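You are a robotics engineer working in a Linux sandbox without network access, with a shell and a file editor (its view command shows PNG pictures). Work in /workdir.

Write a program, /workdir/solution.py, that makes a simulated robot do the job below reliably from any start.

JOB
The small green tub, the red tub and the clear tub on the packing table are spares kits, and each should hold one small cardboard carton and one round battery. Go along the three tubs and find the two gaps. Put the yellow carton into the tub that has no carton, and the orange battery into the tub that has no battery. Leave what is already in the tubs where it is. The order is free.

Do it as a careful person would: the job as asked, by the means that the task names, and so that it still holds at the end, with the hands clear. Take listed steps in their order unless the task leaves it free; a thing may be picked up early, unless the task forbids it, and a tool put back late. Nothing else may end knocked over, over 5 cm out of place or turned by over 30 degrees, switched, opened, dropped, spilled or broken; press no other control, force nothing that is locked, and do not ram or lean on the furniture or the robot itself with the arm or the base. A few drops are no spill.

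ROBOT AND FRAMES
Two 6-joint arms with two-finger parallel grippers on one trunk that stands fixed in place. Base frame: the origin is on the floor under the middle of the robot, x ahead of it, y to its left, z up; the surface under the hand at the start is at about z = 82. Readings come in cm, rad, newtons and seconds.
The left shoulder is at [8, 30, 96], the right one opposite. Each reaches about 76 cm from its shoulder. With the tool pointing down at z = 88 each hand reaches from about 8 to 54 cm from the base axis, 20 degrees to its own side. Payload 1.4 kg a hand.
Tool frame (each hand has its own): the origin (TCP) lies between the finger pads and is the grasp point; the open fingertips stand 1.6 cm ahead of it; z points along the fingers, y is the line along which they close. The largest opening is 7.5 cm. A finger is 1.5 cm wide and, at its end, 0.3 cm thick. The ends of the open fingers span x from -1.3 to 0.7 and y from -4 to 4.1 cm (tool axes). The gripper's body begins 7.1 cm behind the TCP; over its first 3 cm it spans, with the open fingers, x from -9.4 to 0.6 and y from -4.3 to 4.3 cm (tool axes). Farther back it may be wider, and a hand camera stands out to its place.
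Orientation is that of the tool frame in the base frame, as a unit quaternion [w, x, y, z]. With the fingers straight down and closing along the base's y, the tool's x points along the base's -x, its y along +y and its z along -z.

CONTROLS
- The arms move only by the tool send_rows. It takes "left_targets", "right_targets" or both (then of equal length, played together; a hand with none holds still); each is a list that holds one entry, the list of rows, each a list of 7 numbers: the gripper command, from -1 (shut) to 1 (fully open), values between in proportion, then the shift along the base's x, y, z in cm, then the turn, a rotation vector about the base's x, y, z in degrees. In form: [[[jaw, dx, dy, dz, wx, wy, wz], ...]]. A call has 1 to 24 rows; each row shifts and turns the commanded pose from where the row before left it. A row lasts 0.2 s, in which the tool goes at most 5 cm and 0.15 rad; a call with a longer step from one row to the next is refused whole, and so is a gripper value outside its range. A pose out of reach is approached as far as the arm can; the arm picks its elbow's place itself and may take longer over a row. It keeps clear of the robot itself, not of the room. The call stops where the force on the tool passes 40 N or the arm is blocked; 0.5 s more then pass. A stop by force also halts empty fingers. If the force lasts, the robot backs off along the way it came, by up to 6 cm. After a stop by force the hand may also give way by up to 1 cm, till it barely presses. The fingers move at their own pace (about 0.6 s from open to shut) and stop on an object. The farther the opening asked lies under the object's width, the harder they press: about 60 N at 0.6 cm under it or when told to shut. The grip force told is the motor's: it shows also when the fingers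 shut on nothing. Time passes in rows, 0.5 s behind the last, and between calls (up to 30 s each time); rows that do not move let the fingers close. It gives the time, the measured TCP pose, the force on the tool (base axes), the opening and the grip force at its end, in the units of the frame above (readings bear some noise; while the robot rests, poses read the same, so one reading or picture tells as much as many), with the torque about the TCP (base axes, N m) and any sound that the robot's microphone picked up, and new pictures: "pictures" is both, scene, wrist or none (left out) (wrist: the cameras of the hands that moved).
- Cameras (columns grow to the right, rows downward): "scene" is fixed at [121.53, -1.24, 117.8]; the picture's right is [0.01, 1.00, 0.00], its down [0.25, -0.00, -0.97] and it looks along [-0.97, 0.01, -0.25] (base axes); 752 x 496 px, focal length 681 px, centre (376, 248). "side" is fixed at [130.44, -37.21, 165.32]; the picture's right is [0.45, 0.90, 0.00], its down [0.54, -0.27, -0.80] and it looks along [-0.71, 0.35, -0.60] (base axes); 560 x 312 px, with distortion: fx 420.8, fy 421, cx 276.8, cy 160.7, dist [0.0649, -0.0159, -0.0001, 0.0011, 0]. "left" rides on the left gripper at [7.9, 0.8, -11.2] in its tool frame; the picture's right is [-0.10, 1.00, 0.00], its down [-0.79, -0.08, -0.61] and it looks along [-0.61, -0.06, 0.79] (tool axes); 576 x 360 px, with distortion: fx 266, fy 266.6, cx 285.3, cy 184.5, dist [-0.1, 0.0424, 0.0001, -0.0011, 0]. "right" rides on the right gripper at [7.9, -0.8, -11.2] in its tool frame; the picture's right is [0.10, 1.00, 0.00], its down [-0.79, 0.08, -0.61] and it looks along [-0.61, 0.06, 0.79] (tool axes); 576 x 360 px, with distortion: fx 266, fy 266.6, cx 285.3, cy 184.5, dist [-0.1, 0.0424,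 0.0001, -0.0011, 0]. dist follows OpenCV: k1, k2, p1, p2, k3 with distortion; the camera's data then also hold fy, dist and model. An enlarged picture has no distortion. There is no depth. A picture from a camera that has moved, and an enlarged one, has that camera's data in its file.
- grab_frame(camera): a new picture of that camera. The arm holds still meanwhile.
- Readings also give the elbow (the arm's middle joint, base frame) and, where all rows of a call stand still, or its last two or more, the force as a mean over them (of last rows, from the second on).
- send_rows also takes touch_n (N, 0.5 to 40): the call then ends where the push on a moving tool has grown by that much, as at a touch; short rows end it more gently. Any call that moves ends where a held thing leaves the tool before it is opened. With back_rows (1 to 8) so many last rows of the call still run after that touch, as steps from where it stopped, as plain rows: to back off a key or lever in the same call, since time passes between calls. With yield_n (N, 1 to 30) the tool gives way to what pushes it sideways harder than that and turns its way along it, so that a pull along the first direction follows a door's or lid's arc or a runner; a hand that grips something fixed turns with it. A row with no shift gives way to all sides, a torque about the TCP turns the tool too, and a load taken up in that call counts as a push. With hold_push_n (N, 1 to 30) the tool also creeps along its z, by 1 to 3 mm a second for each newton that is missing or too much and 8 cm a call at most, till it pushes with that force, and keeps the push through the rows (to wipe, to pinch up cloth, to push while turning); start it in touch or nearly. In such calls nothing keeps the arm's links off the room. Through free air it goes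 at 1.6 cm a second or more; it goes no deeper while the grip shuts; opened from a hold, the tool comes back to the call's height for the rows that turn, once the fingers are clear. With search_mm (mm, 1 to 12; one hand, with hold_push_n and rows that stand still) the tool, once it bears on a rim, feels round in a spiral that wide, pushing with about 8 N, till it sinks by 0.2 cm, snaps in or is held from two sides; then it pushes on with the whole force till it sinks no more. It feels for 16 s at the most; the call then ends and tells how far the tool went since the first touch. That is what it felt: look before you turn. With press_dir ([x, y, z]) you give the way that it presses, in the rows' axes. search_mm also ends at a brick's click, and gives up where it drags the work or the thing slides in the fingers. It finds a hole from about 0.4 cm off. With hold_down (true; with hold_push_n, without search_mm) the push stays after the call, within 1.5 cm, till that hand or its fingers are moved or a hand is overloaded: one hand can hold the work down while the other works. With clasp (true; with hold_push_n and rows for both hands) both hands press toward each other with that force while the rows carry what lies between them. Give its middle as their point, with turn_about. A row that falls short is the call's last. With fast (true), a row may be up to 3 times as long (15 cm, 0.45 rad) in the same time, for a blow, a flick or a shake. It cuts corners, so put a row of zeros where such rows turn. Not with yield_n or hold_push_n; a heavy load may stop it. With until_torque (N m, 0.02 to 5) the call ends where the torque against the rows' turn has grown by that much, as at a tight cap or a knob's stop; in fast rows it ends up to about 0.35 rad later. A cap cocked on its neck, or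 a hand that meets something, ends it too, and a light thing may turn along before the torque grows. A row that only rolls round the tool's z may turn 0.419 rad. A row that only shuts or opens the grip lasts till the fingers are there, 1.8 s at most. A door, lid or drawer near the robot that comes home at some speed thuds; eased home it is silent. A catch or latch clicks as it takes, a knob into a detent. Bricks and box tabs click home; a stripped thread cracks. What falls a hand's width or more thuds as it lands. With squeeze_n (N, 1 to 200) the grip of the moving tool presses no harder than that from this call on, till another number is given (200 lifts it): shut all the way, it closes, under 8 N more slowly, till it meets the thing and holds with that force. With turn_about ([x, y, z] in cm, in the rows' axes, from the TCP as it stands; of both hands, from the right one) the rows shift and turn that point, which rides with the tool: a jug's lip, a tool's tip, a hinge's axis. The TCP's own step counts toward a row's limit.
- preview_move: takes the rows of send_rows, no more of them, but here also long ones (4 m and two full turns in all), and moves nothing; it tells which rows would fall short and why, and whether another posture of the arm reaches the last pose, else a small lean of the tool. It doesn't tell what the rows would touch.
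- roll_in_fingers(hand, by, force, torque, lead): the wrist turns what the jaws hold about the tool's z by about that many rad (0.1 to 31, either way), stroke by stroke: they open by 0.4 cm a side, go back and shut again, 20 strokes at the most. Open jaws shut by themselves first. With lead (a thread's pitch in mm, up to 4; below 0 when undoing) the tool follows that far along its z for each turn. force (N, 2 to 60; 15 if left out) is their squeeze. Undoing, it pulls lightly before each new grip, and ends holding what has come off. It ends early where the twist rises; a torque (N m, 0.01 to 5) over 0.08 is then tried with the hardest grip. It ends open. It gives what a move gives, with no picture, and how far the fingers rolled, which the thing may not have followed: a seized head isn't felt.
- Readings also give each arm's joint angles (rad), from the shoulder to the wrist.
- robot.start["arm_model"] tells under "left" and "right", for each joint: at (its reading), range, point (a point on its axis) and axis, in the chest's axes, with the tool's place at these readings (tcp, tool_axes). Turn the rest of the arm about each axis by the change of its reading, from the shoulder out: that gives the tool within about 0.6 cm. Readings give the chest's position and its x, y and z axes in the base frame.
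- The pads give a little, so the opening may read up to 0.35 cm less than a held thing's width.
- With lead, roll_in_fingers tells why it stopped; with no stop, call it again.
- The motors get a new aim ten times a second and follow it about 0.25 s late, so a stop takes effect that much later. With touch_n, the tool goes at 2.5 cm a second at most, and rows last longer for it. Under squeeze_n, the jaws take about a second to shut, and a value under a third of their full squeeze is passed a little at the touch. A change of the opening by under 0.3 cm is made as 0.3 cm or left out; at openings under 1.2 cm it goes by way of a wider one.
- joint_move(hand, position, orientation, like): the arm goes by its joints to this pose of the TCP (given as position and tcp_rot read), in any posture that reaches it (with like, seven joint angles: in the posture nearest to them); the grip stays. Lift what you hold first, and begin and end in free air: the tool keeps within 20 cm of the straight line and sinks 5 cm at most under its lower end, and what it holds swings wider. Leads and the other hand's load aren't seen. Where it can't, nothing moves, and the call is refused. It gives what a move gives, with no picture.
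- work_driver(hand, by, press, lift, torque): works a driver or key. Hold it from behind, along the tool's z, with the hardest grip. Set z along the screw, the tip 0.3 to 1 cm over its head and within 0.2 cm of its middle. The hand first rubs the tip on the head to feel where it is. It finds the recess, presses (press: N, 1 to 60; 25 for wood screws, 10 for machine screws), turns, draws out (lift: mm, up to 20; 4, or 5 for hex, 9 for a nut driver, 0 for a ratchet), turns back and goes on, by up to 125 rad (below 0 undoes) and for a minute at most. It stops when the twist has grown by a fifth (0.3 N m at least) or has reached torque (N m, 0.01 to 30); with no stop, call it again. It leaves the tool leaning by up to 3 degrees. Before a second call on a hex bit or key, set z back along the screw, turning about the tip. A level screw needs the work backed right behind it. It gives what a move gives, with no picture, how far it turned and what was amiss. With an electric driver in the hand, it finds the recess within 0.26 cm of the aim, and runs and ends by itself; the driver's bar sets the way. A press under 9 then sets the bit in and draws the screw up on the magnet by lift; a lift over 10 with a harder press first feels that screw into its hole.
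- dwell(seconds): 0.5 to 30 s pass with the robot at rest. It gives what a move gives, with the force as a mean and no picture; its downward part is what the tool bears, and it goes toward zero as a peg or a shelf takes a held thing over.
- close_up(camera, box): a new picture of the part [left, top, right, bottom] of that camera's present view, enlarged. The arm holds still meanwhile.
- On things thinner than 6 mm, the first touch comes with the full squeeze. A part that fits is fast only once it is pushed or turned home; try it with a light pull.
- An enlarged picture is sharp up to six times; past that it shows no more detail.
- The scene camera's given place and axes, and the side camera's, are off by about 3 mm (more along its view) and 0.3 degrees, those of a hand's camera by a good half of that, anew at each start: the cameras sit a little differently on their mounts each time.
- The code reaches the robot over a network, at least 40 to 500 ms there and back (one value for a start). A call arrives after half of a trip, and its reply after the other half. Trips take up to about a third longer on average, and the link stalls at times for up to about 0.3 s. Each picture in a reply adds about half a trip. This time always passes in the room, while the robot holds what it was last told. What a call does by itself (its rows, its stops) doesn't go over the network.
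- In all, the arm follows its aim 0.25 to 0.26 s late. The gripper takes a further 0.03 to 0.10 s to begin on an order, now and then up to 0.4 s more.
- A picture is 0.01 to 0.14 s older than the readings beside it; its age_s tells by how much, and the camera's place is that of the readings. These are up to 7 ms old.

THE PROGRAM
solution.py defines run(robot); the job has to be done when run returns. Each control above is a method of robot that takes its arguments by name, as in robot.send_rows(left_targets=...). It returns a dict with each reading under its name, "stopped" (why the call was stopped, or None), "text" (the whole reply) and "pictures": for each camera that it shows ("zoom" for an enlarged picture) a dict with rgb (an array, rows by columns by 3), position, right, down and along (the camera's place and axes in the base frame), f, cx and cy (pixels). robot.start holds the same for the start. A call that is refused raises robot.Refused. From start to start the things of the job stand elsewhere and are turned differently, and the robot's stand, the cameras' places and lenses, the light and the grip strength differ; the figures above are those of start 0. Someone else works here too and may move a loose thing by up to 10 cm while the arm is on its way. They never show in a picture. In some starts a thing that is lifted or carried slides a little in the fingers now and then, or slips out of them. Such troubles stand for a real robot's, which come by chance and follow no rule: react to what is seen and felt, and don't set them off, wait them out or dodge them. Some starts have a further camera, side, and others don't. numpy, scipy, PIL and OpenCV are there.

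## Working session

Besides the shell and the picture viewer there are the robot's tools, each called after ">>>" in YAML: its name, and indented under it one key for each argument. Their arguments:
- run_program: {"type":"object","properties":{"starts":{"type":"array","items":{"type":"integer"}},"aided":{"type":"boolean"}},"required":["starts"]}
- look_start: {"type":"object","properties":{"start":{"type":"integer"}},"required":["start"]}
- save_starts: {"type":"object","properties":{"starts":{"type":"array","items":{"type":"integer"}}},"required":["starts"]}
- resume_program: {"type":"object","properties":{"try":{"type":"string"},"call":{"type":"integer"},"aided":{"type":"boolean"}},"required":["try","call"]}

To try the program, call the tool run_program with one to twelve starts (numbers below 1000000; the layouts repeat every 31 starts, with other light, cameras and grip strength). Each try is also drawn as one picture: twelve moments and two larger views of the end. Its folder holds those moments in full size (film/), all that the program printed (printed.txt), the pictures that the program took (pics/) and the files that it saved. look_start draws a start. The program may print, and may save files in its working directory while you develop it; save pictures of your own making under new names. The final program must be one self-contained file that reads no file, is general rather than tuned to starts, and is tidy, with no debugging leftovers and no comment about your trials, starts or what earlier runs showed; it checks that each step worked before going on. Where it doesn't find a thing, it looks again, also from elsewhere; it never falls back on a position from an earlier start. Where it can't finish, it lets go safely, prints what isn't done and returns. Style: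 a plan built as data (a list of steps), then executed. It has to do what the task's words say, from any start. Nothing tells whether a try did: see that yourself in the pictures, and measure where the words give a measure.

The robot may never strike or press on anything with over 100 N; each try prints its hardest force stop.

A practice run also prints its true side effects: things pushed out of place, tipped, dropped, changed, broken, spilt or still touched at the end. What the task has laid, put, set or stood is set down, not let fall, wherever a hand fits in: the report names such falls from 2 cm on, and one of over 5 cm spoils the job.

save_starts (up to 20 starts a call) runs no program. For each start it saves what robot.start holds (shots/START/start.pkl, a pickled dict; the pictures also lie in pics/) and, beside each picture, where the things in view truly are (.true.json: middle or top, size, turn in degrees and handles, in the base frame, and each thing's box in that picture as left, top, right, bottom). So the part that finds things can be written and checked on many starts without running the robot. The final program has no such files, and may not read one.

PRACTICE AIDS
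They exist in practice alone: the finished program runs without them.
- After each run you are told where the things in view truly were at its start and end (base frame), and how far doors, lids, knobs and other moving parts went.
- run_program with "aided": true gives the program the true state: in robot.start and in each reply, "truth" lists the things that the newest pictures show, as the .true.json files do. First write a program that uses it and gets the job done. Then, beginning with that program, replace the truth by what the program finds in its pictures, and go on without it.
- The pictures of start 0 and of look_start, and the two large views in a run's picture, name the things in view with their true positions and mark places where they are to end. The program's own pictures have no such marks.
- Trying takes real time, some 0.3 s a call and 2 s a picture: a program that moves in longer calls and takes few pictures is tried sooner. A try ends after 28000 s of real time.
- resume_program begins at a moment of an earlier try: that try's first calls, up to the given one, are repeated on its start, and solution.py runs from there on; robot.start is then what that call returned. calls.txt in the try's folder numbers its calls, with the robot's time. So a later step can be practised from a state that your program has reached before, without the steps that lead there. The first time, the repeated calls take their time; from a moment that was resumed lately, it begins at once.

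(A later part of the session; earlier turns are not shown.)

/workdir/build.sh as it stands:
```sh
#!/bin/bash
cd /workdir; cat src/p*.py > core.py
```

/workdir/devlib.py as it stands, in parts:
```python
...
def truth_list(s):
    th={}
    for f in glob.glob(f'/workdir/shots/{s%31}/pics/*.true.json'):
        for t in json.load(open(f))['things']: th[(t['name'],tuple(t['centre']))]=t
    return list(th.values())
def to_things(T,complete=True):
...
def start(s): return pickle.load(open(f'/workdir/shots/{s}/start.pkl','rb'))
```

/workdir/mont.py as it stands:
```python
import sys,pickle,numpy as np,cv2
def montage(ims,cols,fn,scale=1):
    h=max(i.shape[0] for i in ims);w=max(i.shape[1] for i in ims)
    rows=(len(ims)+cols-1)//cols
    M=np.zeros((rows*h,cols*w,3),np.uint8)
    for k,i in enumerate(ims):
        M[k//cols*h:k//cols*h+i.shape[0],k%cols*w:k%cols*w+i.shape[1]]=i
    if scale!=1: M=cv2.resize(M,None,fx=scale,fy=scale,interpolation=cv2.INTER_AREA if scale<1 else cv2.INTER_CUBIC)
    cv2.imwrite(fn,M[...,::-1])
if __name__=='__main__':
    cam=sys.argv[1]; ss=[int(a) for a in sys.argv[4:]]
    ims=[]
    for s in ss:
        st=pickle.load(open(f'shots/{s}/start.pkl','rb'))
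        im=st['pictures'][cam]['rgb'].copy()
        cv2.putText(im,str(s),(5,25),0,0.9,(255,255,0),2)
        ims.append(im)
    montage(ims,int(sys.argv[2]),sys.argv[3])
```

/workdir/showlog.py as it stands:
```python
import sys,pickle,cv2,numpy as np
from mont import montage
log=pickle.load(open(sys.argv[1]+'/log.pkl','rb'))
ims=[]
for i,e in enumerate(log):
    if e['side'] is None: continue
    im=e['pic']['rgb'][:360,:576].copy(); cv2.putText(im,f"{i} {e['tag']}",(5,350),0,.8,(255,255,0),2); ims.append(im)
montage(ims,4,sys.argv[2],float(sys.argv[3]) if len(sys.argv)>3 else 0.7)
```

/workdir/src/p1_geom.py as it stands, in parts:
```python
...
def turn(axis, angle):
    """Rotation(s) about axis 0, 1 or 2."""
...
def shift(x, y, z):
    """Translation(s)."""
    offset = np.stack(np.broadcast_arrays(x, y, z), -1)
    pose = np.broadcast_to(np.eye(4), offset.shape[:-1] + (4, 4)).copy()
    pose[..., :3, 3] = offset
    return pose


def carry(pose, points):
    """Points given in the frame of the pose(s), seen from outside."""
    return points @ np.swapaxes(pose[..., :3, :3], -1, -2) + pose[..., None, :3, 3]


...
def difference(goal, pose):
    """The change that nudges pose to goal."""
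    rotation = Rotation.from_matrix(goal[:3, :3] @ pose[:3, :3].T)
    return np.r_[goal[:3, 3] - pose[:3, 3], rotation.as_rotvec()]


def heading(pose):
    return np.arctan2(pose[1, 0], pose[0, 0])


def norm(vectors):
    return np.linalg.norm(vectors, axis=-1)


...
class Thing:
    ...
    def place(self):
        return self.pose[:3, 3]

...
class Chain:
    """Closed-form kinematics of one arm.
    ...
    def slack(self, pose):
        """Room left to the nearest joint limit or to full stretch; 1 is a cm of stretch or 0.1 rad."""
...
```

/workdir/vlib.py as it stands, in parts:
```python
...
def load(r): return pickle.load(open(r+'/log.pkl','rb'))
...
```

View /workdir/start0/pics/000_side.png

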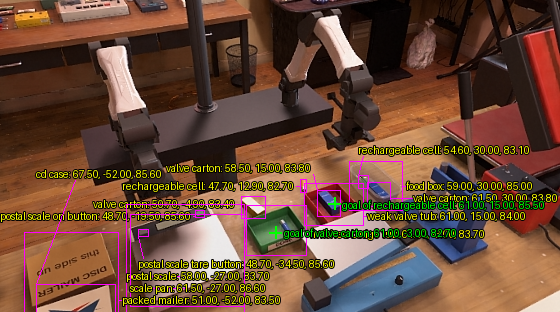

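View /workdir/start0/pics/000_scene.png

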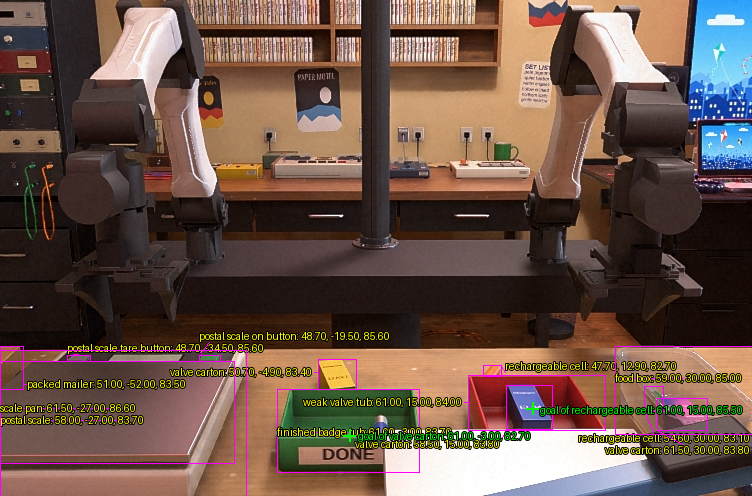

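```bash
cd /workdir; ./build.sh; cat > lay.py <<'E'
from devlib import *
np.set_printoptions(precision=0,suppress=True,linewidth=200)
for s in range(31):
    W=to_things(truth_list(s),False)
    print(s,' '.join('%s(%.0f,%.0f,%.0f)'%(k[:3]+k[-3:]*('_' in k),*W[k].place[:2],np.degrees(C.heading(W[k].pose))) for k in('carton','battery','green','red','clear','red_carton','green_battery') if k in W))
T=truth_list(0)
for t in T: print(t['name'],t['centre'],t.get('size'),t.get('yaw'))
E
python lay.py
```

```text
0 car(51,-5,-166) bat(48,13,-26) gre(61,-3,90) red(61,15,180) cle(59,30,-180) redton(58,15,180)
1 car(51,-10,-30) bat(48,20,-155) gre(60,2,-163) red(66,15,180) cle(64,30,-180) redton(64,15,180) greery(57,1,-73)
2 car(47,5,-162) bat(43,20,81) gre(58,-9,69) red(61,10,180) cle(59,25,-180) redton(58,10,180) greery(59,-6,159)
3 car(53,-13,117) bat(49,14,168) gre(64,-5,-82) red(66,10,180) cle(64,25,-180) redton(64,10,180) greery(65,-8,8)
4 car(47,-2,-124) bat(43,17,-106) gre(59,-12,67) red(61,5,180) cle(59,20,-180) redton(58,5,180) greery(60,-10,157)
5 car(40,-14,177) bat(50,9,17) gre(59,-9,-5) red(61,10,180) cle(59,25,-180) redton(58,10,180) greery(62,-9,85)
6 car(59,1,-152) bat(56,10,104) gre(70,-0,85) red(71,15,180) cle(69,30,-180) redton(68,15,180) greery(70,3,175)
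7 car(42,-16,137) bat(50,8,-32) gre(58,-7,-139) red(61,10,180) cle(59,25,-180) redton(58,10,180) greery(56,-9,-49)
8 car(51,-9,171) bat(52,16,-125) gre(62,-7,97) red(66,10,180) cle(64,25,-180) redton(64,10,180) greery(62,-4,-173)
9 car(49,12,87) bat(51,20,-41) gre(62,-1,155) red(66,15,180) cle(64,30,-180) redton(64,15,180) greery(59,-0,-115)
10 car(48,2,7) bat(48,29,170) gre(63,-5,3) red(66,15,180) cle(64,30,-180) redton(64,15,180) greery(66,-5,93)
11 car(47,-15,161) bat(53,11,32) gre(63,-5,-93) red(66,10,180) cle(64,25,-180) redton(64,10,180) greery(63,-8,-3)
12 car(46,-6,93) bat(54,7,-171) gre(64,-8,-162) red(66,10,180) cle(64,25,-180) redton(64,10,180) greery(61,-9,-72)
13 car(55,-11,-50) bat(47,24,-59) gre(66,-8,90) red(66,10,180) cle(64,25,-180) redton(64,10,180) greery(66,-5,180)
14 car(42,-3,-125) bat(54,13,-1) gre(58,-16,84) red(61,5,180) cle(59,20,-180) redton(58,5,180) greery(58,-13,174)
15 car(45,7,175) bat(55,19,108) gre(64,-5,164) red(66,15,180) cle(64,30,-180) redton(64,15,180) greery(61,-4,-106)
16 car(44,-16,115) bat(52,0,-76) gre(59,-14,12) red(66,5,180) cle(64,20,-180) redton(64,5,180) greery(62,-13,102)
17 car(50,-11,-42) bat(55,7,-2) gre(63,-10,-88) red(66,10,180) cle(64,25,-180) redton(64,10,180) greery(63,-13,2)
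18 car(46,7,126) bat(47,14,-143) gre(59,-3,-123) red(61,15,180) cle(59,30,-180) redton(58,15,180) greery(57,-6,-33)
19 car(47,-8,-113) bat(55,22,-144) gre(63,-5,-6) red(66,15,180) cle(64,30,-180) redton(64,15,180) greery(66,-5,84)
20 car(44,-11,90) bat(39,19,53) gre(58,-15,11) red(61,5,180) cle(59,20,-180) redton(58,5,180) greery(61,-14,101)
21 car(48,6,64) bat(55,14,-59) gre(62,0,69) red(66,15,180) cle(64,30,-180) redton(64,15,180) greery(63,3,159)
22 car(55,-9,-159) bat(59,6,-145) gre(69,-14,-112) red(71,5,180) cle(69,20,-180) redton(68,5,180) greery(68,-17,-22)
23 car(49,-13,99) bat(52,19,57) gre(64,-8,75) red(71,10,180) cle(69,25,-180) redton(68,10,180) greery(64,-5,165)
24 car(54,-4,28) bat(47,20,154) gre(66,-3,90) red(66,15,180) cle(64,30,-180) redton(64,15,180)
25 car(47,-20,145) bat(51,9,-32) gre(65,-11,85) red(66,5,180) cle(64,20,-180) redton(64,5,180) greery(65,-8,175)
26 car(56,-7,-55) bat(44,12,-110) gre(66,-13,90) red(66,5,180) cle(64,20,-180) redton(64,5,180) greery(66,-10,180)
27 car(46,-4,-86) bat(47,19,179) gre(58,-5,94) red(61,10,180) cle(59,25,-180) redton(58,10,180) greery(57,-2,-176)
28 car(52,3,-44) bat(47,13,137) gre(55,-10,45) red(66,10,180) cle(64,25,-180) redton(64,10,180) greery(57,-8,135)
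29 car(50,-11,-36) bat(41,19,130) gre(61,-3,90) red(61,15,180) cle(59,30,-180) redton(58,15,180)
30 car(52,-13,172) bat(60,2,9) gre(70,-5,-99) red(71,10,180) cle(69,25,-180) redton(68,10,180) greery(69,-8,-9)
valve carton [50.7, -4.9, 83.4] [2.8, 7.5, 2.8] 104.0
finished badge tub [61.0, -3.0, 83.7] [13.0, 10.0, 3.5] 90.0
rechargeable cell [47.7, 12.9, 82.7] [1.4, 5.0, 1.4] -116.0
weak valve tub [61.0, 15.0, 84.0] [11.0, 14.0, 4.0] 90.0
postal scale tare button [48.7, -34.5, 85.6] None None
postal scale on button [48.7, -19.5, 85.6] None None
rechargeable cell [54.6, 30.0, 83.1] [1.4, 5.0, 1.4] 90.0
postal scale [58.0, -27.0, 83.7] [22.0, 26.0, 3.4] -90.0
food box [59.0, 30.0, 85.0] [16.2, 9.0, 6.1] -180.0
scale pan [61.5, -27.0, 86.6] None None
valve carton [61.5, 30.0, 83.8] [2.8, 7.5, 2.8] 90.0
valve carton [58.5, 15.0, 83.8] [2.8, 7.5, 2.8] 90.0
packed mailer [51.0, -52.0, 83.5] [17.0, 15.0, 3.0] -86.0
stationery drawer [57.2, -48.7, 69.8] None None
mailer drawer [57.2, 10.0, 69.8] None None
cd case [67.5, -52.0, 85.6] [14.2, 12.5, 1.0] -93.0
```

```bash
cd /workdir; ls runs; python showlog.py runs/007_start28 v/a.png 0.6 2>&1 | tail -1
```

```text
003_start0
004_start6
005_start0
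005_start22
006_start26
006_start29
007_start1
007_start14
007_start20
007_start23
007_start28
007_start36
007_start53
007_start6
```

View /workdir/v/a.png

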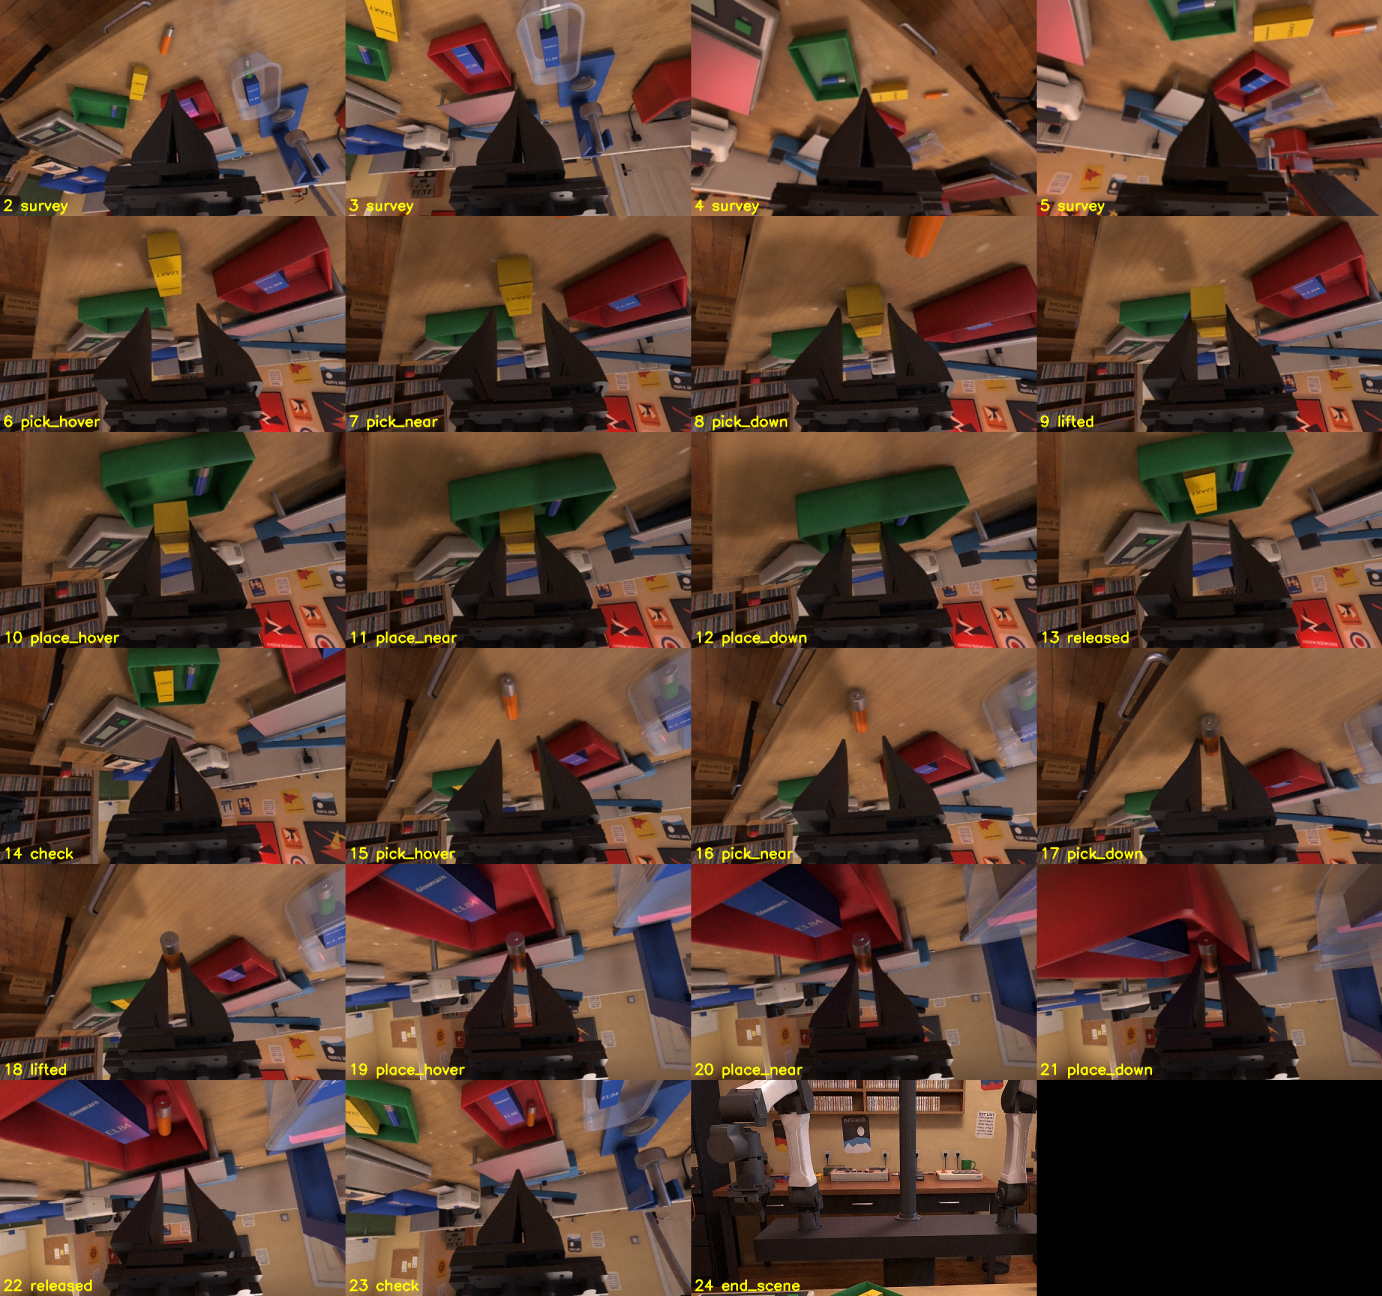

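```bash
cd /workdir; cat > t8.py <<'E'
import pickle,glob,numpy as np,core as C,devlib as D
np.set_printoptions(precision=2,suppress=True,linewidth=200)
L=[]
for r in sorted(glob.glob('runs/007*')):
    try: M=pickle.load(open(r+'/moves.pkl','rb'))
    except: continue
    for side,b,c,poses,a,item in M:
        d=C.difference(poses[-1],a); u=(a[:2,3]-[8,30 if side=='left' else -30]); u/=C.norm(u)
        L.append(np.r_[d[:2]@u,d[0]*-u[1]+d[1]*u[0],d[2],np.degrees(C.norm(d[3:])),a[2,3],poses[-1][2,3]-c[2,3],int(r.split('start')[1])])
L=np.array(L); F=L[L[:,4]>86]
print(len(F),'pct',np.percentile(F[:,:4],[0,1,5,50,95,99,100],axis=0))
F=L[(L[:,4]>84)&(L[:,5]<-.3)]; print('down',len(F),np.percentile(F[:,:4],[0,1,5,50,95,99,100],axis=0))
st=D.start(0)
arms=[C.Chain(st['arm_model'][h],np.array(st['chest position'])) for h in('left','right')]
print(arms[0].roll_limit,arms[0].pitch_range,arms[0].links,arms[0].hub)
for t in[(71,5),(71,15),(70,-5),(69,30),(66,10),(61,10),(50,10),(40,10)]:
  for a in arms:
    s=f'{t} {"LR"[a.root[1]<0]}'
    for dist in (14,18,24):
      for roll in(0,1.6,-1.6):
        target=np.r_[t,82]; az=np.arctan2(*(target-a.root)[1::-1]); tilt=np.radians(np.arange(-20,70,2.))
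        P=C.shift(*target)@C.turn(2,az)@C.turn(1,-tilt)@C.DOWN@C.turn(2,roll)@C.shift(1,0,-dist)
        ok=a.slack(P)>1.5
        if not ok.any(): s+=' | --';continue
        i=np.argmax(ok); cam=C.carry(P[i],np.array([[7.9,0,-11.2]]))[0]; v=cam-target
        if roll>=0: s+=' | t%2.0f los%2.0f z%3.0f'%(np.degrees(tilt[i]),np.degrees(np.arccos(v[2]/C.norm(v))),cam[2])
    print(s)
E
python t8.py
```

```text
208 pct [[-2.73 -0.45 -9.65  0.1 ]
 [-1.84 -0.34 -9.06  0.11]
 [-0.4  -0.27 -1.72  0.2 ]
 [ 0.04  0.01 -0.19  0.58]
 [ 0.33  0.42  0.91  1.81]
 [ 0.42  2.87  1.08 11.62]
 [ 0.47  3.5   1.54 13.93]]
down 174 [[-2.01 -1.35 -8.96  0.05]
 [-1.6  -0.37 -8.35  0.11]
 [-0.56 -0.28 -2.55  0.16]
 [-0.04  0.01 -0.3   0.59]
 [ 0.32  0.37  0.72  2.89]
 [ 0.4   1.89  0.9   8.36]
 [ 0.47  2.33  0.95  9.68]]
2.05949 [-1.3   1.78] [26.4  25.22  7.41] [ -4.4   -0.   -16.63]Traceback (most recent call last):
  File "/workdir/t8.py", line 18, in <module>
    s=f'{t} {"LR"[a.root[1]<0]}'
             ~~~~^^^^^^^^^^^^^
TypeError: string indices must be integers, not 'numpy.bool'
```

```bash
cd /workdir; sed -i 's/"LR"\[a.root\[1\]<0\]/"LR"[int(a.root[1]<0)]/; s/^L=np.array(L);/L=np.array(L); L=L[~np.isin(L[:,6],(6,14))];/' t8.py; python t8.py
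```

```text
162 pct [[-0.61 -0.45 -8.32  0.1 ]
 [-0.41 -0.35 -3.18  0.11]
 [-0.29 -0.27 -0.78  0.2 ]
 [ 0.05 -0.   -0.17  0.55]
 [ 0.33  0.3   0.83  1.3 ]
 [ 0.44  0.45  1.21  1.97]
 [ 0.47  0.47  1.54  4.86]]
down 139 [[-2.01 -1.35 -8.45  0.05]
 [-1.66 -0.41 -7.03  0.1 ]
 [-0.31 -0.28 -1.1   0.16]
 [-0.01  0.01 -0.29  0.6 ]
 [ 0.33  0.3   0.71  1.34]
 [ 0.41  0.56  0.86  5.67]
 [ 0.47  0.71  0.95  8.01]]
2.05949 [-1.3   1.78] [26.4  25.22  7.41] [ -4.4   -0.   -16.63]
(71, 5) L | t40 los59 z 96 | t34 los38 z103 | t38 los55 z100 | t34 los37 z106 | t36 los50 z105 | t32 los34 z112
(71, 5) R | t46 los65 z 93 | t40 los43 z101 | t44 los61 z 97 | t38 los41 z105 | t42 los56 z102 | t38 los40 z110
(71, 15) L | t36 los55 z 97 | t30 los35 z104 | t34 los51 z101 | t30 los34 z107 | t34 los48 z106 | t30 los33 z113
(71, 15) R | t54 los73 z 90 | t50 los52 z 98 | t50 los67 z 94 | t46 los48 z102 | t46 los60 z100 | t42 los44 z108
(70, -5) L | t44 los63 z 94 | t40 los43 z101 | t42 los59 z 98 | t38 los41 z105 | t40 los54 z103 | t36 los38 z111
(70, -5) R | t38 los57 z 96 | t32 los36 z104 | t36 los53 z100 | t32 los35 z107 | t36 los50 z105 | t32 los34 z112
(69, 30) L | t30 los49 z 99 | t24 los30 z105 | t30 los47 z103 | t26 los30 z108 | t30 los44 z108 | t26 los29 z114
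(69, 30) R | -- | t68 los69 z 92 | t64 los81 z 87 | t58 los59 z 98 | t56 los70 z 94 | t52 los53 z104
(66, 10) L | t30 los49 z 99 | t26 los32 z105 | t30 los47 z103 | t26 los30 z108 | t30 los44 z108 | t26 los29 z114
(66, 10) R | t42 los61 z 95 | t38 los41 z102 | t40 los57 z 99 | t36 los39 z106 | t40 los54 z103 | t36 los38 z111
(61, 10) L | t24 los43 z101 | t18 los26 z106 | t24 los41 z105 | t20 los26 z110 | t26 los40 z110 | t22 los26 z115
(61, 10) R | t36 los55 z 97 | t32 los36 z104 | t36 los53 z100 | t32 los35 z107 | t36 los50 z105 | t32 los34 z112
(50, 10) L | t10 los29 z105 | t 8 los21 z107 | t14 los31 z108 | t10 los19 z111 | t18 los32 z113 | t16 los21 z116
(50, 10) R | t26 los45 z101 | t20 los27 z106 | t26 los43 z104 | t20 los26 z110 | t26 los40 z110 | t22 los26 z115
(40, 10) L | t 2 los21 z107 | t 0 los19 z107 | t 8 los25 z110 | t 6 los18 z111 | t16 los30 z113 | t14 los20 z116
(40, 10) R | t16 los35 z104 | t10 los22 z107 | t18 los35 z107 | t14 los22 z110 | t22 los36 z111 | t18 los22 z116
```

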